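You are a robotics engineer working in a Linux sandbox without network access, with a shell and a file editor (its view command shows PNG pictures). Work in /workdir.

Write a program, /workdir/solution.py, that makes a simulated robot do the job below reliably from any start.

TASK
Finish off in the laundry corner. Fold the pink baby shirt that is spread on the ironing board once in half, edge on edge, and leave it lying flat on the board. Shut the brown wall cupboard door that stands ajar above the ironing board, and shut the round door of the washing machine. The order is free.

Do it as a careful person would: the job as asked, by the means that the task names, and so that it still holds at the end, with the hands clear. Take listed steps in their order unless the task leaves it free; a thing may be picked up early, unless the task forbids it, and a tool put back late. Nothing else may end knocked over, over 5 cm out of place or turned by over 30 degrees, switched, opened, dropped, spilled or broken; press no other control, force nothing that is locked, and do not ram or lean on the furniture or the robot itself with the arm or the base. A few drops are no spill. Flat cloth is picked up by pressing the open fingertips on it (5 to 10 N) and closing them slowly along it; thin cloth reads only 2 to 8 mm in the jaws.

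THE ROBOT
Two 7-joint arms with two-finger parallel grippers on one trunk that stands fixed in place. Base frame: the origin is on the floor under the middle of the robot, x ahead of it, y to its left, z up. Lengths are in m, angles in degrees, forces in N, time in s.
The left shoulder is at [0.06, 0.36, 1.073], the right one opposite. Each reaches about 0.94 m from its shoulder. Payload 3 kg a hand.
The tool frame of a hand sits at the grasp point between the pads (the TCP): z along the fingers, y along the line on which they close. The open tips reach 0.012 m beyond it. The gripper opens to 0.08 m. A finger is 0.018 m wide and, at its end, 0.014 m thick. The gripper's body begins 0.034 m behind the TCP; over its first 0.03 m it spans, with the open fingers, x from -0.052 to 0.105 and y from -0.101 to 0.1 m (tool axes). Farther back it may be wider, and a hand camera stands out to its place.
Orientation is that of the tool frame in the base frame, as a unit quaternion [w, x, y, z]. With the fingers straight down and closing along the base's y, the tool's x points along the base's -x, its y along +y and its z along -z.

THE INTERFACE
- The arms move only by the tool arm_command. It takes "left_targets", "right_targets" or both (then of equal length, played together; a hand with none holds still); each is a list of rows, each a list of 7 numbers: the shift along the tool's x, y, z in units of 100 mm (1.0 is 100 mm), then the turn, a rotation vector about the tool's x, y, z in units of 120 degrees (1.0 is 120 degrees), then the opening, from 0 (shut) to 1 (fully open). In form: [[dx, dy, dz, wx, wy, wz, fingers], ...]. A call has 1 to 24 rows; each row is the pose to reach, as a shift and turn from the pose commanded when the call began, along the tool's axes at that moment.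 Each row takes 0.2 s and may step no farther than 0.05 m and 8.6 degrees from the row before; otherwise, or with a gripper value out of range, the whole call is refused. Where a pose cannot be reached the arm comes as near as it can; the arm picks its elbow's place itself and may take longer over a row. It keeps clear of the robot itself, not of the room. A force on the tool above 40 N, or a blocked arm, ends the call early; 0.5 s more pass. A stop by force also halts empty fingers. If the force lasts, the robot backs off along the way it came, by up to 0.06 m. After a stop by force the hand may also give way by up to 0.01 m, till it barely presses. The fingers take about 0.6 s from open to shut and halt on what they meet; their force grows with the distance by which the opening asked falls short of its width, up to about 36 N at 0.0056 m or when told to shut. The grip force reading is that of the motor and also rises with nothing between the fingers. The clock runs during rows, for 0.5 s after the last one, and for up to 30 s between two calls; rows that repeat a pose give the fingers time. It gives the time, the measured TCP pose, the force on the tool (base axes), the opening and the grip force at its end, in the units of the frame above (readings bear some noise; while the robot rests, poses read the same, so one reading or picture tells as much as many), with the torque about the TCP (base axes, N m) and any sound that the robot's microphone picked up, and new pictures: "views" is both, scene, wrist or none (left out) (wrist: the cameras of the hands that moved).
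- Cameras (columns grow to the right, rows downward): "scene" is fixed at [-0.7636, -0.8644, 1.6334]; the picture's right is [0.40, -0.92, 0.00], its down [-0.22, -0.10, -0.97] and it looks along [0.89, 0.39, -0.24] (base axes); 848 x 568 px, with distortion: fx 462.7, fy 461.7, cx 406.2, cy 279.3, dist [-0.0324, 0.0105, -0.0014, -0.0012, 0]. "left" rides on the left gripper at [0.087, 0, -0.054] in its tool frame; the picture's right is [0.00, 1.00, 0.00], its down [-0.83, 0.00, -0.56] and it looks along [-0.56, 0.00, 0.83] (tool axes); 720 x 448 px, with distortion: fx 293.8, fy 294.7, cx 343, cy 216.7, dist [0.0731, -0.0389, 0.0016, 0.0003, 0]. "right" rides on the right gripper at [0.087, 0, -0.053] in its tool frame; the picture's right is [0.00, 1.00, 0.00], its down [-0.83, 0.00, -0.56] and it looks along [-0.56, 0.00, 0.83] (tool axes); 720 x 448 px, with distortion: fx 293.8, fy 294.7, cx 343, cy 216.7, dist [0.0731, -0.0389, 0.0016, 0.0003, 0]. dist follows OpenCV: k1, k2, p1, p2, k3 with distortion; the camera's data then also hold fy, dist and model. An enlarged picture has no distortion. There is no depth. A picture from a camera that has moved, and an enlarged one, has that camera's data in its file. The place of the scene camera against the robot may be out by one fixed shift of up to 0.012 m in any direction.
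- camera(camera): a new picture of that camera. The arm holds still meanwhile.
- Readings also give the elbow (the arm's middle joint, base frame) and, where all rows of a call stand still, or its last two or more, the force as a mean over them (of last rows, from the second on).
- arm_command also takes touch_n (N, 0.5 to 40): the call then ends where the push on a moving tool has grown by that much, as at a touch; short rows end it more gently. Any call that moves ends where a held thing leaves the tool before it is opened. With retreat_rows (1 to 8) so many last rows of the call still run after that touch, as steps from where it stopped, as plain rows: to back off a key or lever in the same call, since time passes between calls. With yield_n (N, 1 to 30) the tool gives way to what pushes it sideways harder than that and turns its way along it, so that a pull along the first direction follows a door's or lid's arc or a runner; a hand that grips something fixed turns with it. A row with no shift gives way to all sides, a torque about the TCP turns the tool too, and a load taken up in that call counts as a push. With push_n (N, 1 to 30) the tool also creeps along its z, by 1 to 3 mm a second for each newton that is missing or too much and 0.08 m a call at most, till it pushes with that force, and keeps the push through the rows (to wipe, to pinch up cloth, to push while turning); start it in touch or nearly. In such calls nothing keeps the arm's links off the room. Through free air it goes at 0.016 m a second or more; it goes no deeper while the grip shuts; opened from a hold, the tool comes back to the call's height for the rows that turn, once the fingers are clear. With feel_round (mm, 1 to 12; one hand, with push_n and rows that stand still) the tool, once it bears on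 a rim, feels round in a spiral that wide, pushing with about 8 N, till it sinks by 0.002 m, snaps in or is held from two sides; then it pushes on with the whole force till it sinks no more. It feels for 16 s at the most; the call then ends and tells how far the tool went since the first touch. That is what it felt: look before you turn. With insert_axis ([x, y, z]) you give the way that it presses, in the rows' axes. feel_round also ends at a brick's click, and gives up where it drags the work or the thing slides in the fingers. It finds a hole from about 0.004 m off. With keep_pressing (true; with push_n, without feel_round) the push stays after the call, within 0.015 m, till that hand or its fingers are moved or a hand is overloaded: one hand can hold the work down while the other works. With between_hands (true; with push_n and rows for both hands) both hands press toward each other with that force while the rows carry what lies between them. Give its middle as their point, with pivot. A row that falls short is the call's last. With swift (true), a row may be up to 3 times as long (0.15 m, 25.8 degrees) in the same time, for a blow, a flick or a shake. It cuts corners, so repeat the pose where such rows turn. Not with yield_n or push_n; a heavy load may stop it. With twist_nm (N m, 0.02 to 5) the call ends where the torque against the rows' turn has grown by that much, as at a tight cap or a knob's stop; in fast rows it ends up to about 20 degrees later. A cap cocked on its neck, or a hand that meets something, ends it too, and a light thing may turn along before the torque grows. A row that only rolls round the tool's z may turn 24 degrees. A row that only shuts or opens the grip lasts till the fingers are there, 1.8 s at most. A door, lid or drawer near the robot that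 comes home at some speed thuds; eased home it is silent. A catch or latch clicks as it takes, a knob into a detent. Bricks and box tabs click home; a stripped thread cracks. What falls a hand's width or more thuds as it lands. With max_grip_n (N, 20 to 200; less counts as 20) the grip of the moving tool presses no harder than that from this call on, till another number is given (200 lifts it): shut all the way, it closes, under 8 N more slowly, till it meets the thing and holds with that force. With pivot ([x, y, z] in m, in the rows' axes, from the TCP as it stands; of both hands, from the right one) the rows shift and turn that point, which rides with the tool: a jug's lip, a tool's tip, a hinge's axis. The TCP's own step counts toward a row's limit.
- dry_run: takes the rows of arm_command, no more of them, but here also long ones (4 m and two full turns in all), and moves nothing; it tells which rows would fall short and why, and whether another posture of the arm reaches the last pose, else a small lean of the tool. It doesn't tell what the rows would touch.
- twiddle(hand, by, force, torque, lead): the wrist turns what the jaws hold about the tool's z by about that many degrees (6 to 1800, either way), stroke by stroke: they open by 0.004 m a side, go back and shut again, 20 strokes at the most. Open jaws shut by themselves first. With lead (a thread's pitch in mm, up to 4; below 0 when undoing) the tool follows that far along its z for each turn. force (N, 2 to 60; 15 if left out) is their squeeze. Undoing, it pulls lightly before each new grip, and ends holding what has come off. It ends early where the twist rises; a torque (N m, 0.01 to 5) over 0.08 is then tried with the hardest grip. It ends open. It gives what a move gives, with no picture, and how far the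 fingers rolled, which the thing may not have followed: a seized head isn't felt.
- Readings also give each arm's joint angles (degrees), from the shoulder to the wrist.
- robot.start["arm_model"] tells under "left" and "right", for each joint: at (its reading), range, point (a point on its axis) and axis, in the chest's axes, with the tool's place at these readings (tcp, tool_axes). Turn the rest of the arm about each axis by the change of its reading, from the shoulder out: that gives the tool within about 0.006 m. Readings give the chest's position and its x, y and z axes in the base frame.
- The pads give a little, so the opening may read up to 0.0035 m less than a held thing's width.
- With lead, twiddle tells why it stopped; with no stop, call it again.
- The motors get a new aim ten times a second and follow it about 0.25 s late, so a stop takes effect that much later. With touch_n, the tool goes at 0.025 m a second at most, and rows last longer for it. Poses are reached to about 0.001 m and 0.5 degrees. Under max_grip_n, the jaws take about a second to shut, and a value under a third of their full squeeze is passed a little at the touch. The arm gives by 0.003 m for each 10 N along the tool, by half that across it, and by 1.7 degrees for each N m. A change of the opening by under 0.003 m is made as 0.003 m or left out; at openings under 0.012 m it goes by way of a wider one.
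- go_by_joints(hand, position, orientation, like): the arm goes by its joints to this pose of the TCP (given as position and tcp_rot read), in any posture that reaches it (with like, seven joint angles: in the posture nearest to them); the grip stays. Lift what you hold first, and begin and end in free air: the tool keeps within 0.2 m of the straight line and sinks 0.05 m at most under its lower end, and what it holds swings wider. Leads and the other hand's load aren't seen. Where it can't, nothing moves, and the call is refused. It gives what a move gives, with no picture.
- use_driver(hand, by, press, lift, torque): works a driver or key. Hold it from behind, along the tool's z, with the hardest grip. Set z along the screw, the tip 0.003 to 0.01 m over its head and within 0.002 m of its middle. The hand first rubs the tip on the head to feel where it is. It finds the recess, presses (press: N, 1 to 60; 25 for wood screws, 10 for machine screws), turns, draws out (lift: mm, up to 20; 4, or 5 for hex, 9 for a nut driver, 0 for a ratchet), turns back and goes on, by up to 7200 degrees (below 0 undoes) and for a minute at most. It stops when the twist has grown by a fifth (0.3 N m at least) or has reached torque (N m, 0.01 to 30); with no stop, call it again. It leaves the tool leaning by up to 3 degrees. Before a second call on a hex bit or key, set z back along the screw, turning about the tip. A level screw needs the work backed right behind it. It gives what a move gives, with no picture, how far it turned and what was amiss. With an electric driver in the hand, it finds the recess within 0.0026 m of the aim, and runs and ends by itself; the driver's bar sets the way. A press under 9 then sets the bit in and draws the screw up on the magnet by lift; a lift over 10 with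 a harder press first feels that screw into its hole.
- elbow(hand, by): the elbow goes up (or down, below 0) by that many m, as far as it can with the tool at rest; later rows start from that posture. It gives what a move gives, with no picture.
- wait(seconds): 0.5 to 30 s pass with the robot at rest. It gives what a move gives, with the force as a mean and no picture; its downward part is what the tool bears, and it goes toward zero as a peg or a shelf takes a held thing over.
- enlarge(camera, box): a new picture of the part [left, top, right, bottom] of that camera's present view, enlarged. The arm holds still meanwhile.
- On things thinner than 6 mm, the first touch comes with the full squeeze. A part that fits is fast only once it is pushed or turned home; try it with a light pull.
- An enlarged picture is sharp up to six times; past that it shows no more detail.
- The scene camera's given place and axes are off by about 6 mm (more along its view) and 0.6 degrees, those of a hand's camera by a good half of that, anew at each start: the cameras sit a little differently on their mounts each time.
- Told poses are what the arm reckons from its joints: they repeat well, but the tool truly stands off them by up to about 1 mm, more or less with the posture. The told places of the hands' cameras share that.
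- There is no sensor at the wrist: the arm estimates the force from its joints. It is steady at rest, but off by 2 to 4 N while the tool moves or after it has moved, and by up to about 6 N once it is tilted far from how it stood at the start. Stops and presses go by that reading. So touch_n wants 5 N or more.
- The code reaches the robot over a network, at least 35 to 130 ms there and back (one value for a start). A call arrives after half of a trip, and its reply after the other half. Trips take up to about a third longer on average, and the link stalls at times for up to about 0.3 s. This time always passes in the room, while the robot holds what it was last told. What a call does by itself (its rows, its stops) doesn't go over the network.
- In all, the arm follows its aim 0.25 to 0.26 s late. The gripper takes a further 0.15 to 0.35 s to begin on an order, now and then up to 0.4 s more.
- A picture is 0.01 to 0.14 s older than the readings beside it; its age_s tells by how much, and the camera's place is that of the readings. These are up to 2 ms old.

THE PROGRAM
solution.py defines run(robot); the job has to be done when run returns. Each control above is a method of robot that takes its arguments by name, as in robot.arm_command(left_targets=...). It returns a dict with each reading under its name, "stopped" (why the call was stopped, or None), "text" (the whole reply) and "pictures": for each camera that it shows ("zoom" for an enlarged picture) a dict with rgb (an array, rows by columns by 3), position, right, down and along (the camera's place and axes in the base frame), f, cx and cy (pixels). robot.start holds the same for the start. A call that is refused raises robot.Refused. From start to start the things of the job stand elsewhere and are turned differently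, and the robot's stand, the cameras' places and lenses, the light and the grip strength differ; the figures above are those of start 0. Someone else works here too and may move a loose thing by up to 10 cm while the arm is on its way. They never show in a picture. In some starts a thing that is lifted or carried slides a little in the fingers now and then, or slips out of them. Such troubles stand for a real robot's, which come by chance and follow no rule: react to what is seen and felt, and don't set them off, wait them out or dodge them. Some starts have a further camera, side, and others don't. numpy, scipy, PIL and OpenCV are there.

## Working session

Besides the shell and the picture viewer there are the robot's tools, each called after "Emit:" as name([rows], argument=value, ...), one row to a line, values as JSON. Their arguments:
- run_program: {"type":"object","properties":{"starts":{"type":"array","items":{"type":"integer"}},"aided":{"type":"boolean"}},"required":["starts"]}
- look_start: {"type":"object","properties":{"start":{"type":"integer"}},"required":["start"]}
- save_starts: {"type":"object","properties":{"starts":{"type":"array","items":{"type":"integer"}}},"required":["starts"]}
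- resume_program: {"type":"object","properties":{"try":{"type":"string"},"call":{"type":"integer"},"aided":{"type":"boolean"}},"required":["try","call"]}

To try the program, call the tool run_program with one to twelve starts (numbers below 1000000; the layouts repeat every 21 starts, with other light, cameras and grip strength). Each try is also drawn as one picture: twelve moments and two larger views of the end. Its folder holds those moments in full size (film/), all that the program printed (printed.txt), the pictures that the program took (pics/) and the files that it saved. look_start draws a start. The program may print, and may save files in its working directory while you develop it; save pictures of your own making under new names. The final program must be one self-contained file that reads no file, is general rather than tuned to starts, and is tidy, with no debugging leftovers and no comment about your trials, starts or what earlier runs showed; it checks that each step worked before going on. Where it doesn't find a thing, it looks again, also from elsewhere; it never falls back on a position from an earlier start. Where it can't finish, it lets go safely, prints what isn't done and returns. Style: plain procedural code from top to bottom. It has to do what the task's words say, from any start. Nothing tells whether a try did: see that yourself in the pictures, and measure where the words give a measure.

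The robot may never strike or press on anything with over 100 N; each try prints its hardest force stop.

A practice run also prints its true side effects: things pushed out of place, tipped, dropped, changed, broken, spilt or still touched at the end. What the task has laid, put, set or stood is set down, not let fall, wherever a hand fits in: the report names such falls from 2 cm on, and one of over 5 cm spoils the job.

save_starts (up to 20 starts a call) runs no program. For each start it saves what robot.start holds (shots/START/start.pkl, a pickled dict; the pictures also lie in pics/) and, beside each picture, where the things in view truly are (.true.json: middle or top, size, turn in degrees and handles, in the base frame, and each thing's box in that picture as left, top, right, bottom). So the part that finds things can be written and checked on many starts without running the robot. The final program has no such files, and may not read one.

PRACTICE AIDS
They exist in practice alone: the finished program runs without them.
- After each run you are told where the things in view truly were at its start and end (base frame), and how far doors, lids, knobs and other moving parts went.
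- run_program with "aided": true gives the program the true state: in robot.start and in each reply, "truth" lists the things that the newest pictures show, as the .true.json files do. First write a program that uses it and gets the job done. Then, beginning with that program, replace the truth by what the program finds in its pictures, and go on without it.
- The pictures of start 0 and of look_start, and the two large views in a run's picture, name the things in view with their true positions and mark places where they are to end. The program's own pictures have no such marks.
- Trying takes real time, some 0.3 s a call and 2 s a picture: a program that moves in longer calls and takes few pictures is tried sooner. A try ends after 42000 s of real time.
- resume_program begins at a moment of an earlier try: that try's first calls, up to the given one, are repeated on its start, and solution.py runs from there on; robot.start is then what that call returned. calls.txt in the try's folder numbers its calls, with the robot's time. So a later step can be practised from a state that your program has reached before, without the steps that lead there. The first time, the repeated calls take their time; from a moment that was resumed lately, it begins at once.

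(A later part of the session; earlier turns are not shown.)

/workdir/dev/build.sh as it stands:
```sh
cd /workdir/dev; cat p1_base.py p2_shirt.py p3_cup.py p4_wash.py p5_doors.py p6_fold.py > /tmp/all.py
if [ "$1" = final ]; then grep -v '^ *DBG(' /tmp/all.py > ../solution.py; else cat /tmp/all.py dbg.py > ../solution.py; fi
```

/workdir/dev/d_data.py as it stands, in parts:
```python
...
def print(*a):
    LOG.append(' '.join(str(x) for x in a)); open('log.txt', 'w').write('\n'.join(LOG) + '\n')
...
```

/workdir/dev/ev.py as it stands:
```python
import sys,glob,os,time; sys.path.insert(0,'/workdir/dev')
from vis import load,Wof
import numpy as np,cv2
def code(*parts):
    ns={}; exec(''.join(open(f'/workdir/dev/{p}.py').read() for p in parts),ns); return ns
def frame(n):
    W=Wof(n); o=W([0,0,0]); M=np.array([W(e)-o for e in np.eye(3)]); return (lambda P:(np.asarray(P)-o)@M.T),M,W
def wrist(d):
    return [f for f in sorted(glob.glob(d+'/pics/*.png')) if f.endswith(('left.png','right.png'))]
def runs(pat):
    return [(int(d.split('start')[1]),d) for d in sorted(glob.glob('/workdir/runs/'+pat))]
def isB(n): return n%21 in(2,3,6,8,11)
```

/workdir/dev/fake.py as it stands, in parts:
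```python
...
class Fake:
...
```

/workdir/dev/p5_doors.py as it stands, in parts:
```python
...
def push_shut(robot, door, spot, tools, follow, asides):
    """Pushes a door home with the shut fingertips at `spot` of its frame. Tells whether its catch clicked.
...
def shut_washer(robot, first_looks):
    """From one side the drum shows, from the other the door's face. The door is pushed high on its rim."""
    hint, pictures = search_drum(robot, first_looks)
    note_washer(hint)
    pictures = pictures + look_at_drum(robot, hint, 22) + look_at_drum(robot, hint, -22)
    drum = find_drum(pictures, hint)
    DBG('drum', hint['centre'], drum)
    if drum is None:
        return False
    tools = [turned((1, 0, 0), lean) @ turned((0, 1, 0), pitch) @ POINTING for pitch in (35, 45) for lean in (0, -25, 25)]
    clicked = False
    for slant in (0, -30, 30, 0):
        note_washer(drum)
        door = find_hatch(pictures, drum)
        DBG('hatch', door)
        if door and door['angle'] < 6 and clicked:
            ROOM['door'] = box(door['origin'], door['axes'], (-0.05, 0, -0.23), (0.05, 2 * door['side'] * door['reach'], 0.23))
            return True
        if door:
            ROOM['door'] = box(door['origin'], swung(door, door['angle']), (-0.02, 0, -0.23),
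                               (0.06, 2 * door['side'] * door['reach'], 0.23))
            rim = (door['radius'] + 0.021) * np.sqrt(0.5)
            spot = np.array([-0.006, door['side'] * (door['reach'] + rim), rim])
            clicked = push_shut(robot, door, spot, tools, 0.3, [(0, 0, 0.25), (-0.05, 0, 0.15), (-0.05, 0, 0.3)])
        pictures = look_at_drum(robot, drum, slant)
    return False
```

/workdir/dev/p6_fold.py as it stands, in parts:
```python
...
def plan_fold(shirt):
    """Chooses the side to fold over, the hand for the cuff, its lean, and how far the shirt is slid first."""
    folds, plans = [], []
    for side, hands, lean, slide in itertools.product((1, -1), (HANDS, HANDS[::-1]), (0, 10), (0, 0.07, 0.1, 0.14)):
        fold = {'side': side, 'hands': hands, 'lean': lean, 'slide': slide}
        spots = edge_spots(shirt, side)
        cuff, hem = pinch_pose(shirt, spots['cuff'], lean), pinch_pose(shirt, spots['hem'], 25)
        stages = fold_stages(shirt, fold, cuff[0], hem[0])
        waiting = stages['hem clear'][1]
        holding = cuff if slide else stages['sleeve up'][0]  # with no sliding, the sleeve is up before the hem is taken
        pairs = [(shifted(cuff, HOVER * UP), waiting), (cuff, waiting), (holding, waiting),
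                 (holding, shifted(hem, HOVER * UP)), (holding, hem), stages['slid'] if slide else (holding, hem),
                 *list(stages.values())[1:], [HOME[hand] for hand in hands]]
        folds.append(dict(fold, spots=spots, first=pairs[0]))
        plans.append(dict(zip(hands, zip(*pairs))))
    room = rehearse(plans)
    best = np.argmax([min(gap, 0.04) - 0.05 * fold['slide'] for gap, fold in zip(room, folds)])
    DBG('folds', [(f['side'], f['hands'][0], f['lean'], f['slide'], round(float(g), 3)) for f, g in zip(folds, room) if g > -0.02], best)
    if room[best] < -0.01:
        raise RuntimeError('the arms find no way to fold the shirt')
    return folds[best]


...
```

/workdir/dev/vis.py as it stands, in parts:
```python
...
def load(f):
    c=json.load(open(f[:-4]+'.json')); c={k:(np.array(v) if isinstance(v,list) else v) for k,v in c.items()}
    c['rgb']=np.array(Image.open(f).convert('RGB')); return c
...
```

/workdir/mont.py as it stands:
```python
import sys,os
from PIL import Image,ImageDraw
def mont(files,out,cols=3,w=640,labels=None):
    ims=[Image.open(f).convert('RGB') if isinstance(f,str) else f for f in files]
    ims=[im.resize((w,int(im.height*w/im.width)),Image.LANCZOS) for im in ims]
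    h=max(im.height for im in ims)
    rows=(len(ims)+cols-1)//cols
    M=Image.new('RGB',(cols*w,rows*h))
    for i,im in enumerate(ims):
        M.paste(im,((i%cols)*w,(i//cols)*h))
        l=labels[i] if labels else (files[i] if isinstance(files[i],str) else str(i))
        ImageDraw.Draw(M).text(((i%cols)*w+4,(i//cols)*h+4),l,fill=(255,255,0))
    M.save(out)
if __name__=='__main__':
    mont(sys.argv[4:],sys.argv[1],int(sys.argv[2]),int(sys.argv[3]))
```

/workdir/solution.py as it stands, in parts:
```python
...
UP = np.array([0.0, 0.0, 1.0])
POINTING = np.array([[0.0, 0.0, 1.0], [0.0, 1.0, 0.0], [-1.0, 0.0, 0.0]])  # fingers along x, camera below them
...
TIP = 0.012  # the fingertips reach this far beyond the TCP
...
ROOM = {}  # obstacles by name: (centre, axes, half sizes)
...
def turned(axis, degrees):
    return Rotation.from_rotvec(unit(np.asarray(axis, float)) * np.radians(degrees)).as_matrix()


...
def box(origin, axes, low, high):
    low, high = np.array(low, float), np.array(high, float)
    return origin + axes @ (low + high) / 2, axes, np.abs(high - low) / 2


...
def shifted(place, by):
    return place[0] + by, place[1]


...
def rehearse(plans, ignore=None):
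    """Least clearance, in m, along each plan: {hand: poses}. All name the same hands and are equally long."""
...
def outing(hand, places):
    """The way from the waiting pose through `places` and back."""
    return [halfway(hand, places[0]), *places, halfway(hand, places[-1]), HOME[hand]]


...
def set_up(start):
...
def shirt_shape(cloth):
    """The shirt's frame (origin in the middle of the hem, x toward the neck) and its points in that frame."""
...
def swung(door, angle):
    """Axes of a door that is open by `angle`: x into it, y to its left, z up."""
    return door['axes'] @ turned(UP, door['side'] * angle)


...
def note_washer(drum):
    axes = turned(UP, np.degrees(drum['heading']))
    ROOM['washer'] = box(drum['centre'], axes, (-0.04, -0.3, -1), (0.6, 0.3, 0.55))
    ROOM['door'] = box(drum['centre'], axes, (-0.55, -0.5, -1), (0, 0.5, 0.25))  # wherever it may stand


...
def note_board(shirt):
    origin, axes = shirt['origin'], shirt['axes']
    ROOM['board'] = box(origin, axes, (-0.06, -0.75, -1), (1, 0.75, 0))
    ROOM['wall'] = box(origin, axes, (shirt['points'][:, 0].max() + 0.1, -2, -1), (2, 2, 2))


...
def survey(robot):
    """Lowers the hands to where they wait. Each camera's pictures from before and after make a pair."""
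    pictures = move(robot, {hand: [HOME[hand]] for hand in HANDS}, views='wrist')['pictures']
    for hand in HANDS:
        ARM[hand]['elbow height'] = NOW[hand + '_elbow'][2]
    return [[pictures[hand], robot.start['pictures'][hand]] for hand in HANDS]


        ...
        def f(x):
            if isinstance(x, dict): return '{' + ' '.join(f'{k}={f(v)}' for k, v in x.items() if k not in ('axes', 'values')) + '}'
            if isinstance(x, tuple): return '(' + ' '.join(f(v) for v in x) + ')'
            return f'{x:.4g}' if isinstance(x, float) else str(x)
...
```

```bash
cd /workdir; cat > dev/t4.py <<'EOF'
# washer push options in stand B / A
import sys,time,itertools; sys.path.insert(0,'/workdir/dev')
from fake import *
from ev import frame,load,wrist
for n in map(int,sys.argv[1:]):
    ns={}; exec(open('/workdir/solution.py').read(),ns); f=Fake(n,ns); B,M,W=frame(n); Q=M.T
    globals().update({k:v for k,v in ns.items() if not k.startswith('__')})
    set_up(f.start); survey(f)
    d='/workdir/runs/006_start21'; B21=frame(21)[0]; cl=ns['find_cloth']([load(x) for x in wrist(d)[4:6]]); cl=np.array([W(p) for p in B21(cl)])
    shirt=shirt_shape(cl); note_board(shirt)
    ROOM['cupboard']=box(W([.646,.471,1.512]),Q,(-0.04,-1.5,0),(0.5,1.5,1))
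    drum=dict(centre=W([.427,1.038,.443]),heading=np.arctan2(Q[1,0],Q[0,0]),radius=.169); note_washer(drum)
    door=dict(origin=W([.381,1.277,.443]),axes=Q,angle=30.,side=-1,reach=.239,radius=.172)
    ROOM['door'] = box(door['origin'], swung(door, door['angle']), (-0.02, 0, -0.23),(0.06, 2 * door['side'] * door['reach'], 0.23))
    res=[]
    for beta,follow_ in itertools.product((45,55,65),(0,.3,.6)):
        rim=door['radius']+.021; spot=np.array([-.006,-(door['reach']+rim*np.cos(np.radians(beta))),rim*np.sin(np.radians(beta))])
        def touching(tool, angle, off=0.0):
            r = swung(door, follow_ * angle) @ tool
            return door['origin'] + swung(door, angle) @ (spot - (off, 0, 0)) - TIP * r[:, 2], r
        opts=list(itertools.product((25,35,45),(0,-25,25),(-20,0,20),[(0,0,.25),(-.05,0,.15),(-.05,-.1,.25),(-.05,.1,.25)]))
        ways=[]
        for pitch,lean,yaw,aside in opts:
            tool=turned(UP,yaw)@turned((1, 0, 0), lean) @ turned((0, 1, 0), pitch) @ POINTING
            before = touching(tool, door['angle'], 0.05); far = shifted(before, door['axes'] @ aside)
            arc = [touching(tool, angle) for angle in np.linspace(door['angle'], 0, 4)]
            ways.append(outing('left', [far, before, *arc, touching(tool, 0, 0.06), far]))
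        room = np.minimum(rehearse([{'left': way[:3]} for way in ways]), rehearse([{'left': way} for way in ways], 'door'))
        for i in np.argsort(-room)[:3]:
            legs=[round(float(rehearse([{'left':ways[i][:k]}],'door' if k>3 else None)[0]),3) for k in range(1,len(ways[i])+1)]
            print(n,beta,follow_,opts[i],round(room[i],3),legs if i==room.argmax() else '')
EOF
cd /tmp/w; python3 /workdir/dev/t4.py 2 0
```

```text
2 45 0 (45, 0, 0, (-0.05, -0.1, 0.25)) 0.042 [0.055, 0.055, 0.045, 0.045, 0.045, 0.045, 0.042, 0.042, 0.042, 0.042, 0.042]
2 45 0 (45, -25, 20, (-0.05, -0.1, 0.25)) 0.037 
2 45 0 (45, 0, -20, (-0.05, -0.1, 0.25)) 0.036 
2 45 0.3 (45, 0, 0, (-0.05, -0.1, 0.25)) 0.042 [0.052, 0.052, 0.043, 0.043, 0.043, 0.043, 0.043, 0.043, 0.043, 0.043, 0.043]
2 45 0.3 (45, -25, 20, (-0.05, -0.1, 0.25)) 0.039 
2 45 0.3 (45, 0, 0, (-0.05, 0.1, 0.25)) 0.032 
2 45 0.6 (45, 0, 0, (-0.05, -0.1, 0.25)) 0.038 [0.05, 0.05, 0.039, 0.039, 0.039, 0.039, 0.039, 0.039, 0.039, 0.039, 0.039]
2 45 0.6 (45, -25, 20, (-0.05, -0.1, 0.25)) 0.035 
2 45 0.6 (45, 0, 20, (-0.05, -0.1, 0.25)) 0.033 
2 55 0 (45, 0, 0, (-0.05, -0.1, 0.25)) 0.045 [0.063, 0.063, 0.045, 0.052, 0.052, 0.052, 0.047, 0.047, 0.047, 0.047, 0.047]
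2 55 0 (35, 0, 0, (0, 0, 0.25)) 0.042 
2 55 0 (45, 25, -20, (0, 0, 0.25)) 0.04 
2 55 0.3 (45, 0, 0, (-0.05, -0.1, 0.25)) 0.047 [0.061, 0.061, 0.048, 0.048, 0.048, 0.048, 0.047, 0.047, 0.047, 0.047, 0.047]
2 55 0.3 (45, -25, 20, (-0.05, -0.1, 0.25)) 0.046 
2 55 0.3 (45, 25, -20, (0, 0, 0.25)) 0.041 
2 55 0.6 (45, 0, 0, (-0.05, -0.1, 0.25)) 0.042 [0.06, 0.056, 0.042, 0.042, 0.042, 0.042, 0.042, 0.042, 0.042, 0.042, 0.042]
2 55 0.6 (45, 25, -20, (0, 0, 0.25)) 0.037 
2 55 0.6 (45, -25, 20, (-0.05, -0.1, 0.25)) 0.036 
2 65 0 (45, 0, 0, (-0.05, -0.1, 0.25)) 0.045 [0.07, 0.065, 0.045, 0.055, 0.055, 0.055, 0.047, 0.047, 0.047, 0.047, 0.047]
2 65 0 (45, -25, 20, (-0.05, -0.1, 0.25)) 0.044 
2 65 0 (45, 25, -20, (0, 0, 0.25)) 0.042 
2 65 0.3 (45, 0, 0, (-0.05, -0.1, 0.25)) 0.047 [0.069, 0.061, 0.05, 0.05, 0.05, 0.05, 0.047, 0.047, 0.047, 0.047, 0.047]
2 65 0.3 (45, -25, 20, (-0.05, -0.1, 0.25)) 0.045 
2 65 0.3 (45, 25, -20, (0, 0, 0.25)) 0.043 
2 65 0.6 (45, 0, 0, (-0.05, -0.1, 0.25)) 0.039 [0.068, 0.056, 0.04, 0.04, 0.04, 0.04, 0.04, 0.04, 0.04, 0.04, 0.04]
2 65 0.6 (45, 25, -20, (0, 0, 0.25)) 0.038 
2 65 0.6 (45, 0, 0, (0, 0, 0.25)) 0.037 
0 45 0 (25, -25, 0, (-0.05, 0.1, 0.25)) 0.069 [0.155, 0.155, 0.069, 0.125, 0.123, 0.115, 0.069, 0.069, 0.069, 0.069, 0.069]
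0 45 0 (25, -25, 0, (-0.05, 0, 0.15)) 0.069 
0 45 0 (25, -25, 0, (0, 0, 0.25)) 0.069 
0 45 0.3 (25, -25, 0, (-0.05, 0.1, 0.25)) 0.069 [0.163, 0.163, 0.081, 0.119, 0.119, 0.112, 0.069, 0.069, 0.069, 0.069, 0.069]
0 45 0.3 (25, -25, 0, (-0.05, 0, 0.15)) 0.069 
0 45 0.3 (25, -25, 0, (0, 0, 0.25)) 0.069 
0 45 0.6 (25, -25, 0, (-0.05, 0.1, 0.25)) 0.069 [0.17, 0.17, 0.091, 0.112, 0.112, 0.109, 0.069, 0.069, 0.069, 0.069, 0.069]
0 45 0.6 (25, -25, 0, (-0.05, 0, 0.15)) 0.069 
0 45 0.6 (25, -25, 0, (0, 0, 0.25)) 0.069 
0 55 0 (25, -25, 0, (-0.05, 0.1, 0.25)) 0.069 [0.165, 0.165, 0.069, 0.134, 0.132, 0.123, 0.069, 0.069, 0.069, 0.069, 0.069]
0 55 0 (25, -25, 0, (-0.05, 0, 0.15)) 0.069 
0 55 0 (25, -25, 0, (0, 0, 0.25)) 0.069 
0 55 0.3 (25, -25, 0, (-0.05, 0.1, 0.25)) 0.069 [0.171, 0.171, 0.081, 0.127, 0.127, 0.121, 0.069, 0.069, 0.069, 0.069, 0.069]
0 55 0.3 (25, -25, 0, (-0.05, 0, 0.15)) 0.069 
0 55 0.3 (25, -25, 0, (0, 0, 0.25)) 0.069 
0 55 0.6 (25, -25, 0, (-0.05, 0.1, 0.25)) 0.069 [0.178, 0.178, 0.091, 0.119, 0.119, 0.118, 0.069, 0.069, 0.069, 0.069, 0.069]
0 55 0.6 (25, -25, 0, (-0.05, 0, 0.15)) 0.069 
0 55 0.6 (25, -25, 0, (0, 0, 0.25)) 0.069 
0 65 0 (25, -25, 0, (-0.05, 0.1, 0.25)) 0.069 [0.174, 0.174, 0.069, 0.138, 0.135, 0.125, 0.069, 0.069, 0.069, 0.069, 0.069]
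0 65 0 (25, -25, 0, (-0.05, 0, 0.15)) 0.069 
0 65 0 (25, -25, 0, (0, 0, 0.25)) 0.069 
0 65 0.3 (25, -25, 0, (-0.05, 0.1, 0.25)) 0.069 [0.18, 0.18, 0.081, 0.13, 0.13, 0.123, 0.069, 0.069, 0.069, 0.069, 0.069]
0 65 0.3 (25, -25, 0, (-0.05, 0, 0.15)) 0.069 
0 65 0.3 (25, -25, 0, (0, 0, 0.25)) 0.069 
0 65 0.6 (25, -25, 0, (-0.05, 0.1, 0.25)) 0.069 [0.187, 0.187, 0.091, 0.121, 0.121, 0.121, 0.069, 0.069, 0.069, 0.069, 0.069]
0 65 0.6 (25, -25, 0, (-0.05, 0, 0.15)) 0.069 
0 65 0.6 (25, -25, 0, (0, 0, 0.25)) 0.069 
```

```bash
cd /workdir; python3 - <<'EOF'
import re
p='dev/p5_doors.py'; s=open(p).read()
s=s.replace("""            rim = (door['radius'] + 0.021) * np.sqrt(0.5)
            spot = np.array([-0.006, door['side'] * (door['reach'] + rim), rim])
            clicked = push_shut(robot, door, spot, tools, 0.3, [(0, 0, 0.25), (-0.05, 0, 0.15), (-0.05, 0, 0.3)])
""","""            rim = door['radius'] + 0.021
            spot = np.array([-0.006, door['side'] * (door['reach'] + 0.6 * rim), 0.8 * rim])
            asides = [(0, 0, 0.25)] + [(-0.05, y, 0.25) for y in (-0.1, 0, 0.1)]
            clicked = push_shut(robot, door, spot, tools, 0.3, asides)
""")
open(p,'w').write(s)
p='dev/p6_fold.py'; s=open(p).read()
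s=s.replace("min(gap, 0.04) - 0.05 * fold['slide'] for","min(gap, 0.04) - 0.05 * fold['slide'] - 0.0003 * fold['lean'] for")
open(p,'w').write(s)
EOF
sh dev/build.sh; cd /tmp/w; python3 /workdir/dev/t3.py 0 2 | cut -c1-700
```

```text
   eye [0.21 0.38 1.4 ]
   eye [0.21 0.38 1.4 ]
   eyes [[0.09, 0.9, 1.19]]
   eyes [[0.09, 0.9, 1.19], [-0.0, 0.87, 0.89], [-0.1, 1.21, 0.89]]
== 0 sim 123.1 cpu 8.9 arm gap 0.006 (108.2, 5, 7, (np.int64(15), np.int64(5)))
    [11] push right 0.034 25 [ 0.578 -0.336  1.512]
    [49] push left 0.0585 30 [0.96  0.421 0.443]
    [78] folds [(1, 'right', 0, 0.1, -0.017), (1, 'right', 0, 0.14, 0.007), (1, 'right', 10, 0.1, -0.015), (1, 'right', 10, 0.14, 0.008)] 11
   eye [0.25 0.17 1.4 ]
   eye [0.25 0.17 1.4 ]
   eyes [[0.01, 0.77, 1.15]]
   eyes [[0.01, 0.77, 1.15], [-0.07, 0.8, 0.89], [-0.1, 1.11, 0.96]]
== 2 sim 144.8 cpu 11.3 arm gap 0.052 (113.3, 1, 11, (np.int64(12), np.int64(23)))
    [10] push left 0.034 25 [0.646 0.471 1.512]
    [63] push left 0.02736 30 [0.381 1.277 0.443]
    [103] folds [(-1, 'left', 0, 0, 0.043), (-1, 'left', 10, 0, 0.044)] 16
```

Emit:
run_program(starts=[100,101,102,103,107,108])

```text
start 100: the program ran to its end; ended at 128 s after 45 calls; force stops 0; side effects: none; picture: runs/007_start100/film.png
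truly, at the start (base frame, m): mending cupboard left door middle [0.397, -0.411, 1.774], turned to 25.0 degrees (shut 0.0, open 100.0); washing machine door middle [0.745, 0.337, 0.442], turned to 30.0 degrees (shut 0.0, open 130.0); pink baby shirt middle [0.418, -0.56, 0.88], its own corners [[0.389, -0.347, 0.882], [0.205, -0.53, 0.881], [0.26, -0.801, 0.882], [0.66, -0.402, 0.882]], 100% lying open; ironing board top top [0.362, -0.599, 0.879], turned -135.0 degrees; green clothes peg middle [0.522, -0.55, 1.525], turned -134.0 degrees; yellow clothes peg middle [0.556, -0.514, 1.525], turned -134.0 degrees; green clothes peg middle [0.54, -0.534, 1.525], turned -139.0 degrees; yellow clothes peg middle [0.572, -0.5, 1.525], turned -137.0 degrees; blue clothes peg middle [0.604, -0.464, 1.525], turned -137.0 degrees; tape roll middle [0.415, -0.654, 1.527], turned -132.0 degrees; green clothes peg middle [0.586, -0.586, 1.525], turned -133.0 degrees; green clothes peg middle [0.569, -0.603, 1.525], turned -135.0 degrees; yellow clothes peg middle [0.609, -0.567, 1.525], turned -131.0 degrees; yellow clothes peg middle [0.625, -0.548, 1.525], turned -133.0 degrees; blue clothes peg middle [0.64, -0.537, 1.525], turned -133.0 degrees; blue clothes peg middle [0.662, -0.517, 1.525], turned -135.0 degrees
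truly, at the end (base frame, m): mending cupboard left door middle [0.446, -0.48, 1.774], turned to 0.0 degrees (shut 0.0, open 100.0); washing machine door middle [0.745, 0.337, 0.442], turned to 30.0 degrees (shut 0.0, open 130.0); pink baby shirt middle [0.431, -0.541, 0.882], its own corners [[0.294, -0.455, 0.895], [0.298, -0.425, 0.88], [0.347, -0.699, 0.881], [0.35, -0.709, 0.89]], 57% lying open; ironing board top top [0.362, -0.599, 0.879], turned -135.0 degrees; washing machine program dial middle [0.811, 0.243, 0.776], turned to 0.0 degrees (shut 0.0, open 315.0)
truly, parts that move: mending cupboard left door turns from 0 (shut) to 100 (open) degrees: 25 at the start, 0 to 25 on the way, 0 at the end; washing machine door turns from 0 (shut) to 130 (open) degrees: 30 at the start, 30 to 30 on the way, 30 at the end; washing machine program dial turns from 0 (shut) to 315 (open) degrees: 0 at the start, 0 to 0 on the way, 0 at the end; washing machine power button slides from 0 (shut) to 2 (open) mm: -0 at the start, -0 to -0 on the way, -0 at the end; washing machine start button slides from 0 (shut) to 2 (open) mm: -0 at the start, -0 to -0 on the way, -0 at the end
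Not done: shutting the washing machine

start 101: the program ran to its end; ended at 134 s after 45 calls; force stops 0; side effects: none; picture: runs/007_start101/film.png
truly, at the start (base frame, m): mending cupboard left door middle [0.397, -0.411, 1.774], turned to 25.0 degrees (shut 0.0, open 100.0); washing machine door middle [0.745, 0.337, 0.442], turned to 30.0 degrees (shut 0.0, open 130.0); pink baby shirt middle [0.418, -0.56, 0.88], its own corners [[0.389, -0.347, 0.882], [0.205, -0.53, 0.881], [0.26, -0.801, 0.882], [0.66, -0.402, 0.882]], 100% lying open; ironing board top top [0.362, -0.599, 0.879], turned -135.0 degrees; green clothes peg middle [0.522, -0.55, 1.525], turned -134.0 degrees; yellow clothes peg middle [0.556, -0.514, 1.525], turned -134.0 degrees; green clothes peg middle [0.54, -0.534, 1.525], turned -139.0 degrees; yellow clothes peg middle [0.572, -0.5, 1.525], turned -137.0 degrees; blue clothes peg middle [0.591, -0.485, 1.525], turned -133.0 degrees; green clothes peg middle [0.586, -0.586, 1.525], turned -133.0 degrees; green clothes peg middle [0.569, -0.603, 1.525], turned -135.0 degrees; yellow clothes peg middle [0.609, -0.567, 1.525], turned -131.0 degrees; blue clothes peg middle [0.662, -0.517, 1.525], turned -135.0 degrees
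truly, at the end (base frame, m): mending cupboard left door middle [0.446, -0.48, 1.774], turned to 0.0 degrees (shut 0.0, open 100.0); washing machine door middle [0.745, 0.337, 0.442], turned to 30.0 degrees (shut 0.0, open 130.0); pink baby shirt middle [0.436, -0.538, 0.882], its own corners [[0.297, -0.443, 0.888], [0.302, -0.425, 0.88], [0.352, -0.701, 0.882], [0.357, -0.705, 0.889]], 56% lying open; ironing board top top [0.362, -0.599, 0.879], turned -135.0 degrees; washing machine program dial middle [0.811, 0.243, 0.776], turned to 0.0 degrees (shut 0.0, open 315.0)
truly, parts that move: mending cupboard left door turns from 0 (shut) to 100 (open) degrees: 25 at the start, 0 to 25 on the way, 0 at the end; washing machine door turns from 0 (shut) to 130 (open) degrees: 30 at the start, 30 to 30 on the way, 30 at the end; washing machine program dial turns from 0 (shut) to 315 (open) degrees: 0 at the start, 0 to 0 on the way, 0 at the end; washing machine power button slides from 0 (shut) to 2 (open) mm: -0 at the start, -0 to -0 on the way, -0 at the end; washing machine start button slides from 0 (shut) to 2 (open) mm: -0 at the start, -0 to -0 on the way, -0 at the end
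Not done: shutting the washing machine

start 102: the program ran to its end; ended at 134 s after 45 calls; force stops 0; side effects: none; picture: runs/007_start102/film.png
truly, at the start (base frame, m): mending cupboard left door middle [0.397, -0.411, 1.774], turned to 25.0 degrees (shut 0.0, open 100.0); washing machine door middle [0.745, 0.337, 0.442], turned to 30.0 degrees (shut 0.0, open 130.0); pink baby shirt middle [0.418, -0.56, 0.88], its own corners [[0.389, -0.347, 0.882], [0.205, -0.53, 0.881], [0.26, -0.801, 0.882], [0.66, -0.402, 0.882]], 100% lying open; ironing board top top [0.362, -0.599, 0.879], turned -135.0 degrees; green clothes peg middle [0.522, -0.55, 1.525], turned -134.0 degrees; yellow clothes peg middle [0.556, -0.514, 1.525], turned -134.0 degrees; green clothes peg middle [0.54, -0.534, 1.525], turned -139.0 degrees; yellow clothes peg middle [0.572, -0.5, 1.525], turned -137.0 degrees; blue clothes peg middle [0.591, -0.485, 1.525], turned -133.0 degrees; blue clothes peg middle [0.604, -0.464, 1.525], turned -137.0 degrees; green clothes peg middle [0.586, -0.586, 1.525], turned -133.0 degrees; green clothes peg middle [0.569, -0.603, 1.525], turned -135.0 degrees; yellow clothes peg middle [0.609, -0.567, 1.525], turned -131.0 degrees; yellow clothes peg middle [0.625, -0.548, 1.525], turned -133.0 degrees; blue clothes peg middle [0.64, -0.537, 1.525], turned -133.0 degrees; blue clothes peg middle [0.662, -0.517, 1.525], turned -135.0 degrees
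truly, at the end (base frame, m): mending cupboard left door middle [0.446, -0.48, 1.774], turned to 0.0 degrees (shut 0.0, open 100.0); washing machine door middle [0.745, 0.337, 0.442], turned to 30.0 degrees (shut 0.0, open 130.0); pink baby shirt middle [0.434, -0.541, 0.882], its own corners [[0.295, -0.444, 0.888], [0.301, -0.428, 0.88], [0.353, -0.703, 0.882], [0.348, -0.704, 0.894]], 57% lying open; ironing board top top [0.362, -0.599, 0.879], turned -135.0 degrees; washing machine program dial middle [0.811, 0.243, 0.776], turned to 0.0 degrees (shut 0.0, open 315.0)
truly, parts that move: mending cupboard left door turns from 0 (shut) to 100 (open) degrees: 25 at the start, 0 to 25 on the way, 0 at the end; washing machine door turns from 0 (shut) to 130 (open) degrees: 30 at the start, 30 to 30 on the way, 30 at the end; washing machine program dial turns from 0 (shut) to 315 (open) degrees: 0 at the start, 0 to 0 on the way, 0 at the end; washing machine power button slides from 0 (shut) to 2 (open) mm: -0 at the start, -0 to -0 on the way, -0 at the end; washing machine start button slides from 0 (shut) to 2 (open) mm: -0 at the start, -0 to -0 on the way, -0 at the end
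Not done: shutting the washing machine

start 103: the program ran to its end; ended at 130 s after 45 calls; force stops 0; side effects: none; picture: runs/007_start103/film.png
truly, at the start (base frame, m): mending cupboard left door middle [0.397, -0.411, 1.774], turned to 25.0 degrees (shut 0.0, open 100.0); washing machine door middle [0.745, 0.337, 0.442], turned to 30.0 degrees (shut 0.0, open 130.0); pink baby shirt middle [0.418, -0.56, 0.88], its own corners [[0.389, -0.347, 0.882], [0.205, -0.53, 0.881], [0.26, -0.801, 0.882], [0.66, -0.402, 0.882]], 100% lying open; ironing board top top [0.362, -0.599, 0.879], turned -135.0 degrees; green clothes peg middle [0.522, -0.55, 1.525], turned -134.0 degrees; yellow clothes peg middle [0.556, -0.514, 1.525], turned -134.0 degrees; green clothes peg middle [0.54, -0.534, 1.525], turned -139.0 degrees; yellow clothes peg middle [0.572, -0.5, 1.525], turned -137.0 degrees; blue clothes peg middle [0.591, -0.485, 1.525], turned -133.0 degrees; blue clothes peg middle [0.604, -0.464, 1.525], turned -137.0 degrees; red clothes peg middle [0.624, -0.451, 1.525], turned -132.0 degrees; green clothes peg middle [0.586, -0.586, 1.525], turned -133.0 degrees; green clothes peg middle [0.569, -0.603, 1.525], turned -135.0 degrees; yellow clothes peg middle [0.609, -0.567, 1.525], turned -131.0 degrees; yellow clothes peg middle [0.625, -0.548, 1.525], turned -133.0 degrees; blue clothes peg middle [0.64, -0.537, 1.525], turned -133.0 degrees
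truly, at the end (base frame, m): mending cupboard left door middle [0.446, -0.48, 1.774], turned to -0.0 degrees (shut 0.0, open 100.0); washing machine door middle [0.745, 0.337, 0.442], turned to 30.0 degrees (shut 0.0, open 130.0); pink baby shirt middle [0.434, -0.535, 0.883], its own corners [[0.3, -0.438, 0.891], [0.296, -0.426, 0.88], [0.345, -0.701, 0.882], [0.357, -0.699, 0.89]], 56% lying open; ironing board top top [0.362, -0.599, 0.879], turned -135.0 degrees; washing machine program dial middle [0.811, 0.243, 0.776], turned to 0.0 degrees (shut 0.0, open 315.0)
truly, parts that move: mending cupboard left door turns from 0 (shut) to 100 (open) degrees: 25 at the start, 0 to 25 on the way, -0 at the end; washing machine door turns from 0 (shut) to 130 (open) degrees: 30 at the start, 30 to 30 on the way, 30 at the end; washing machine program dial turns from 0 (shut) to 315 (open) degrees: 0 at the start, 0 to 0 on the way, 0 at the end; washing machine power button slides from 0 (shut) to 2 (open) mm: -0 at the start, -0 to -0 on the way, -0 at the end; washing machine start button slides from 0 (shut) to 2 (open) mm: -0 at the start, -0 to -0 on the way, -0 at the end
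Not done: shutting the washing machine

start 107: the program ran to its end; ended at 196 s after 61 calls; force stops 1, the hardest at 40 N; side effects: none; picture: runs/007_start107/film.png
truly, at the start (base frame, m): mending cupboard left door middle [0.571, 0.29, 1.774], turned to 25.0 degrees (shut 0.0, open 100.0); washing machine door middle [0.289, 1.065, 0.442], turned to 30.0 degrees (shut 0.0, open 130.0); pink baby shirt middle [0.692, 0.2, 0.88], its own corners [[0.52, 0.33, 0.882], [0.52, 0.07, 0.881], [0.751, -0.083, 0.882], [0.751, 0.483, 0.882]], 100% lying open; ironing board top top [0.68, 0.132, 0.879], turned -90.0 degrees
truly, at the end (base frame, m): mending cupboard left door middle [0.655, 0.275, 1.774], turned to 0.0 degrees (shut 0.0, open 100.0); washing machine door middle [0.409, 1.038, 0.442], turned to 0.0 degrees (shut 0.0, open 130.0); pink baby shirt middle [0.689, 0.303, 0.883], its own corners [[0.519, 0.329, 0.88], [0.519, 0.32, 0.893], [0.748, 0.474, 0.89], [0.752, 0.482, 0.882]], 55% lying open; ironing board top top [0.68, 0.132, 0.879], turned -90.0 degrees
truly, parts that move: mending cupboard left door turns from 0 (shut) to 100 (open) degrees: 25 at the start, 0 to 25 on the way, 0 at the end; washing machine door turns from 0 (shut) to 130 (open) degrees: 30 at the start, -0 to 30 on the way, 0 at the end; mending cupboard right door turns from 0 (shut) to 100 (open) degrees: 0 at the start, 0 to 0 on the way, 0 at the end; washing machine program dial turns from 0 (shut) to 315 (open) degrees: 0 at the start, 0 to 0 on the way, 0 at the end; washing machine power button slides from 0 (shut) to 2 (open) mm: -0 at the start, -0 to -0 on the way, -0 at the end; washing machine start button slides from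 0 (shut) to 2 (open) mm: -0 at the start, -0 to -0 on the way, -0 at the end; washing machine soap drawer slides from 0 (shut) to 200 (open) mm: 0 at the start, 0 to 0 on the way, 0 at the end; washing machine drum turns from 0 (shut) to 120 (open) degrees: 0 at the start, 0 to 0 on the way, 0 at the end

start 108: the program ran to its end; ended at 206 s after 61 calls; force stops 1, the hardest at 40 N; side effects: none; picture: runs/007_start108/film.png
truly, at the start (base frame, m): mending cupboard left door middle [0.571, 0.29, 1.774], turned to 25.0 degrees (shut 0.0, open 100.0); washing machine door middle [0.289, 1.065, 0.442], turned to 30.0 degrees (shut 0.0, open 130.0); pink baby shirt middle [0.692, 0.2, 0.88], its own corners [[0.52, 0.33, 0.882], [0.52, 0.07, 0.881], [0.751, -0.083, 0.882], [0.751, 0.483, 0.882]], 100% lying open; ironing board top top [0.68, 0.132, 0.879], turned -90.0 degrees
truly, at the end (base frame, m): mending cupboard left door middle [0.655, 0.275, 1.774], turned to 0.0 degrees (shut 0.0, open 100.0); washing machine door middle [0.409, 1.038, 0.442], turned to 0.0 degrees (shut 0.0, open 130.0); pink baby shirt middle [0.689, 0.303, 0.883], its own corners [[0.519, 0.33, 0.88], [0.522, 0.322, 0.897], [0.749, 0.473, 0.886], [0.752, 0.482, 0.882]], 55% lying open; ironing board top top [0.68, 0.132, 0.879], turned -90.0 degrees
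truly, parts that move: mending cupboard left door turns from 0 (shut) to 100 (open) degrees: 25 at the start, 0 to 25 on the way, 0 at the end; washing machine door turns from 0 (shut) to 130 (open) degrees: 30 at the start, -0 to 30 on the way, 0 at the end; mending cupboard right door turns from 0 (shut) to 100 (open) degrees: 0 at the start, 0 to 0 on the way, 0 at the end; washing machine program dial turns from 0 (shut) to 315 (open) degrees: 0 at the start, 0 to 0 on the way, 0 at the end; washing machine power button slides from 0 (shut) to 2 (open) mm: -0 at the start, -0 to -0 on the way, -0 at the end; washing machine start button slides from 0 (shut) to 2 (open) mm: -0 at the start, -0 to -0 on the way, -0 at the end; washing machine soap drawer slides from 0 (shut) to 200 (open) mm: 0 at the start, 0 to 0 on the way, 0 at the end; washing machine drum turns from 0 (shut) to 120 (open) degrees: 0 at the start, 0 to 0 on the way, 0 at the end
```

```bash
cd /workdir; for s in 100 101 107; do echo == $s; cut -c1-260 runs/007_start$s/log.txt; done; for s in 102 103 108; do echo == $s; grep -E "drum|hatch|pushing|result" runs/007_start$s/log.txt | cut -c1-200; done
```

```text
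== 100
[13] cupboard {origin=[ 0.569 -0.339  1.519] angle=25.09 side=-1 width=0.3809}
[13] push right 0.034 25.09 [ 0.569 -0.339  1.519]
[24] pushing 7 False 0.04101 [-2.2, -0.5, 3.2]
[32] pushing 15 True -0.004981 [-1.3, -0.3, 3.4]
[49] cupboard {origin=[ 0.402 -0.503  1.524] angle=0}
[68] drum [0.832 0.214 0.431] None
[76] shirt ([ 0.293 -0.443  0.882] 0.0003659 25918)
[76] folds [(1, 'right', 0, 0.1, -0.013), (1, 'right', 0, 0.14, 0.013), (1, 'right', 10, 0.1, -0.012), (1, 'right', 10, 0.14, 0.015)] 11
[82] spot [0.196 0.28  0.   ] [0.002 0.004 0.   ] 0.9646
[88] pinch right [ 0.619 -0.397  0.893] 0.003 19.7
[91] spot [0.017 0.13  0.   ] [-0.002  0.002  0.   ] 0.9809
[97] pinch left [ 0.387 -0.379  0.896] 0.0022 44
[100] slid [0.003, 0.0022]
[102] sleeve up [0.003, 0.0022]
[105] peak [0.003, 0.0022]
[107] hem down [0.003, 0.0022]
[115] cuff down [0.003, 0.0241]
[128] result 0.5215 [0.305 0.272] [0.305 0.549]
== 101
[13] cupboard {origin=[ 0.577 -0.341  1.524] angle=24.98 side=-1 width=0.3845}
[13] push right 0.034 24.98 [ 0.577 -0.341  1.524]
[24] pushing 7 False 0.0403 [0.1, 0.9, 1.0]
[31] pushing 15 True 0.004032 [0.0, 2.0, 1.0]
[47] cupboard {origin=[ 0.418 -0.501  1.517] angle=0}
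[67] drum [0.819 0.225 0.456] None
[74] shirt ([ 0.3   -0.438  0.882] 0.0003478 26693)
[74] folds [(1, 'right', 0, 0.1, -0.007), (1, 'right', 0, 0.14, 0.02), (1, 'right', 10, 0.1, -0.006), (1, 'right', 10, 0.14, 0.019)] 11
[81] spot [0.199 0.281 0.   ] [0. 0. 0.] 0.9723
[87] pinch right [ 0.625 -0.393  0.894] 0.003 26.8
[90] spot [0.017 0.128 0.   ] [ 0.    -0.002  0.   ] 0.981
[96] pinch left [ 0.391 -0.379  0.896] 0.0022 34.8
[99] slid [0.003, 0.0022]
[102] sleeve up [0.003, 0.0022]
[104] peak [0.003, 0.0022]
[107] hem down [0.003, 0.0022]
[121] cuff down [0.003, 0.0243]
[134] result 0.4998 [0.305 0.273] [0.31  0.557]
== 107
[11] cupboard {origin=[0.647 0.469 1.513] angle=24.55 side=-1 width=0.3889}
[11] push left 0.034 24.55 [0.647 0.469 1.513]
[22] pushing 7 False 0.03826 [-3.9, 0.4, 0.0]
[29] pushing 15 True -0.0007917 [-2.5, 0.7, -0.6]
[44] cupboard {origin=[0.642 0.197 1.519] angle=0}
[78] drum [0.339 0.982 0.595] {centre=[0.427 1.029 0.446] heading=-0.01896 radius=0.1682}
[78] hatch None
[95] hatch {origin=[0.381 1.268 0.446] side=-1 angle=28.73 reach=0.2382 radius=0.1714}
[95] push left 0.03094 28.73 [0.381 1.268 0.446]
[110] pushing 7 False 0.05289 [-3.9, 0.7, -2.1]
[117] pushing 15 False 0.01962 [-7.1, 0.0, 0.4]
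[120] pushing 24 False 0.01871 [-11.1, 0.7, -1.1]
[122] pushing 34 True 0.004978 [-3.1, 1.8, -1.2]
[144] hatch {origin=[0.374 0.792 0.446] side=1 angle=0.9174 reach=0.2382 radius=0.1713}
[150] shirt ([0.525 0.196 0.884] 0.0007527 25530)
[150] folds [(-1, 'left', 0, 0, 0.043), (-1, 'left', 10, 0, 0.037)] 16
[156] spot [ 0.196 -0.277  0.   ] [0.002 0.002 0.   ] 0.9639
[162] pinch left [ 0.722 -0.061  0.893] 0.003 21.1
[167] spot [ 0.017 -0.126  0.   ] [-0.01   0.002  0.   ] 0.9791
[173] pinch right [0.536 0.094 0.895] 0.0027 15.6
[175] peak [0.003, 0.0027]
[177] hem down [0.003, 0.0027]
[185] cuff down [0.003, 0.0235]
[196] result 0.5173 [0.306 0.279] [0.302 0.544]
== 102
[24] pushing 7 False 0.04145 [1.8, 0.1, -2.1]
[33] pushing 15 True -0.003709 [3.6, 0.4, -0.6]
[71] drum [0.83  0.223 0.439] None
[134] result 0.5074 [0.307 0.272] [0.308 0.555]
== 103
[25] pushing 7 False 0.03884 [-0.6, 0.0, -0.2]
[32] pushing 15 True -0.0007576 [0.3, -2.2, -1.0]
[71] drum [0.824 0.224 0.44 ] None
[130] result 0.504 [0.305 0.274] [0.304 0.549]
== 108
[24] pushing 7 False 0.03775 [-0.6, -0.9, 3.5]
[33] pushing 15 True -0.006381 [-1.2, -1.0, 1.1]
[97] drum [0.384 1.007 0.525] {centre=[0.427 1.033 0.449] heading=-0.006419 radius=0.1694}
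[97] hatch {origin=[0.38  1.272 0.449] side=-1 angle=29.66 reach=0.2394 radius=0.1706}
[114] pushing 7 False 0.05921 [-1.1, -0.9, 1.4]
[122] pushing 15 False 0.02488 [-3.4, -0.3, -0.5]
[124] pushing 24 False 0.02368 [-7.1, -3.9, 5.0]
[127] pushing 34 True 0.009474 [-4.8, -2.2, 4.0]
[149] hatch {origin=[0.371 0.794 0.449] side=1 angle=0.1376 reach=0.2394 radius=0.1703}
[206] result 0.4896 [0.306 0.27 ] [0.302 0.546]
```

View /workdir/runs/007_start100/film.png

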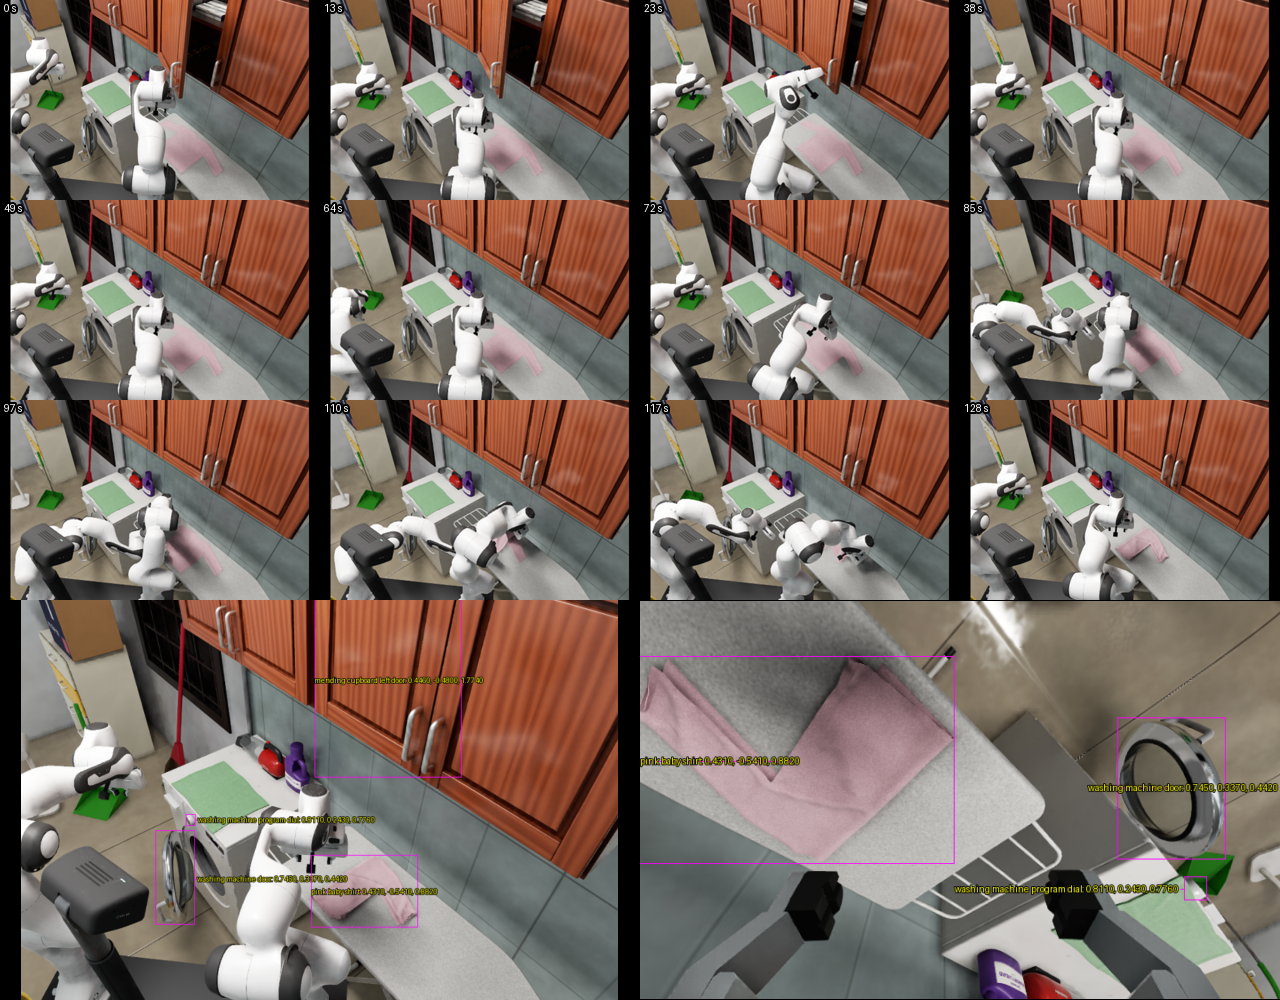

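```bash
cd /workdir; ls runs/007_start100/pics | grep png | tr '\n' ' '; echo; ls runs/007_start107/pics | grep png | tr '\n' ' '; echo; cut -c1-170 runs/007_start107/calls.txt | head -64; cat dev/ev.py
```

```text
000_left.png 000_right.png 000_scene.png 000_side.png 001_left.png 001_right.png 002_left.png 004_left.png 017_left.png 019_left.png 022_left.png 024_left.png 026_left.png 028_left.png 030_right.png 032_right.png 036_right.png 041_left.png 060_right.png 062_right.png 
000_left.png 000_right.png 000_scene.png 001_left.png 001_right.png 002_left.png 004_left.png 017_left.png 018_left.png 021_left.png 023_left.png 026_left.png 028_left.png 032_left.png 034_left.png 053_left.png 055_left.png 057_left.png 059_left.png 062_left.png 069_right.png 082_left.png 083_left.png 
1 2.0 s arm_command
2 6.6 s arm_command
3 8.2 s arm_command
4 11.1 s arm_command
5 15.5 s arm_command
6 20.9 s arm_command
7 22.0 s arm_command
8 27.4 s arm_command
9 29.4 s arm_command
10 30.7 s arm_command
11 34.5 s arm_command
12 38.9 s arm_command
13 40.4 s arm_command
14 43.5 s arm_command
15 55.6 s arm_command
16 57.2 s arm_command
17 61.1 s arm_command
18 70.5 s arm_command
19 72.1 s arm_command
20 77.2 s arm_command
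21 78.3 s elbow
22 88.4 s arm_command
23 90.0 s arm_command
24 94.8 s arm_command
25 101.1 s arm_command
26 102.1 s arm_command
27 107.4 s arm_command
28 110.2 s arm_command
29 115.5 s arm_command
30 117.1 s arm_command
31 119.7 s arm_command
32 122.3 s arm_command
33 123.6 s arm_command
34 128.9 s arm_command
35 130.4 s arm_command
36 137.1 s arm_command
37 138.6 s arm_command
38 143.5 s arm_command
39 147.2 s arm_command
40 148.8 s arm_command
41 150.1 s arm_command
42 154.3 s arm_command
43 156.4 s arm_command
44 157.4 s arm_command
45 159.5 s arm_command
46 162.3 s arm_command
47 165.0 s arm_command
48 167.2 s arm_command
49 168.1 s arm_command
50 170.2 s arm_command
51 173.0 s arm_command
52 175.1 s arm_command
53 177.2 s arm_command
54 179.6 s arm_command
55 181.9 s arm_command
56 184.7 s arm_command
57 187.0 s arm_command
58 189.2 s arm_command
59 192.4 s arm_command
60 193.9 s arm_command
61 196.0 s arm_command
import sys,glob,os,time; sys.path.insert(0,'/workdir/dev')
from vis import load,Wof
import numpy as np,cv2
def code(*parts):
    ns={}; exec(''.join(open(f'/workdir/dev/{p}.py').read() for p in parts),ns); return ns
def frame(n):
    W=Wof(n); o=W([0,0,0]); M=np.array([W(e)-o for e in np.eye(3)]); return (lambda P:(np.asarray(P)-o)@M.T),M,W
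def wrist(d):
    return [f for f in sorted(glob.glob(d+'/pics/*.png')) if f.endswith(('left.png','right.png'))]
def runs(pat):
    return [(int(d.split('start')[1]),d) for d in sorted(glob.glob('/workdir/runs/'+pat))]
def isB(n): return n%21 in(2,3,6,8,11)
```

```bash
cd /workdir; d=runs/007_start100/pics; python3 mont.py view/a.png 3 480 $d/001_left.png $d/022_left.png $d/026_left.png runs/007_start107/pics/021_left.png runs/007_start107/pics/026_left.png runs/007_start107/pics/032_left.png; ls runs/007_start107; cat runs/007_start107/printed.txt | head; python3 - <<'EOF'
import sys; sys.path.insert(0,'/workdir/dev')
from ev import *
for n in (100,101,107,108):
    B,M,W=frame(n)
    print(n,[(os.path.basename(f)[:3],np.round(B(load(f)['position']),2).tolist()) for f in wrist(f'/workdir/runs/007_start{n}')][7:15])
EOF
```

```text
calls.txt
film
film.png
log.txt
pics
printed.txt
solution.py
100 [('019', [0.24, 0.43, 1.4]), ('022', [0.01, 0.88, 0.88]), ('024', [-0.01, 0.94, 0.88]), ('026', [-0.08, 1.22, 0.88]), ('028', [-0.06, 1.28, 0.88]), ('030', [0.49, 0.16, 1.22]), ('032', [0.48, 0.23, 1.22]), ('036', [0.63, 0.47, 1.01])]
101 [('019', [0.24, 0.44, 1.4]), ('022', [-0.01, 0.86, 0.91]), ('024', [-0.03, 0.93, 0.91]), ('026', [-0.1, 1.21, 0.91]), ('028', [-0.08, 1.27, 0.91]), ('030', [0.48, 0.16, 1.22]), ('032', [0.48, 0.24, 1.22]), ('036', [0.63, 0.48, 1.01])]
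107 [('018', [0.25, 0.23, 1.4]), ('021', [0.01, 0.76, 1.15]), ('023', [-0.01, 0.83, 1.15]), ('026', [-0.17, 0.77, 1.13]), ('028', [-0.19, 0.83, 1.13]), ('032', [-0.13, 1.01, 0.89]), ('034', [-0.11, 1.07, 0.91]), ('053', [-0.05, 1.08, 0.97])]
108 [('018', [0.25, 0.23, 1.41]), ('021', [0.01, 0.77, 1.15]), ('023', [-0.01, 0.83, 1.15]), ('026', [-0.13, 0.8, 1.05]), ('028', [-0.15, 0.87, 1.06]), ('031', [-0.21, 1.01, 1.06]), ('033', [-0.21, 1.08, 1.06]), ('053', [-0.13, 1.01, 0.89])]
```

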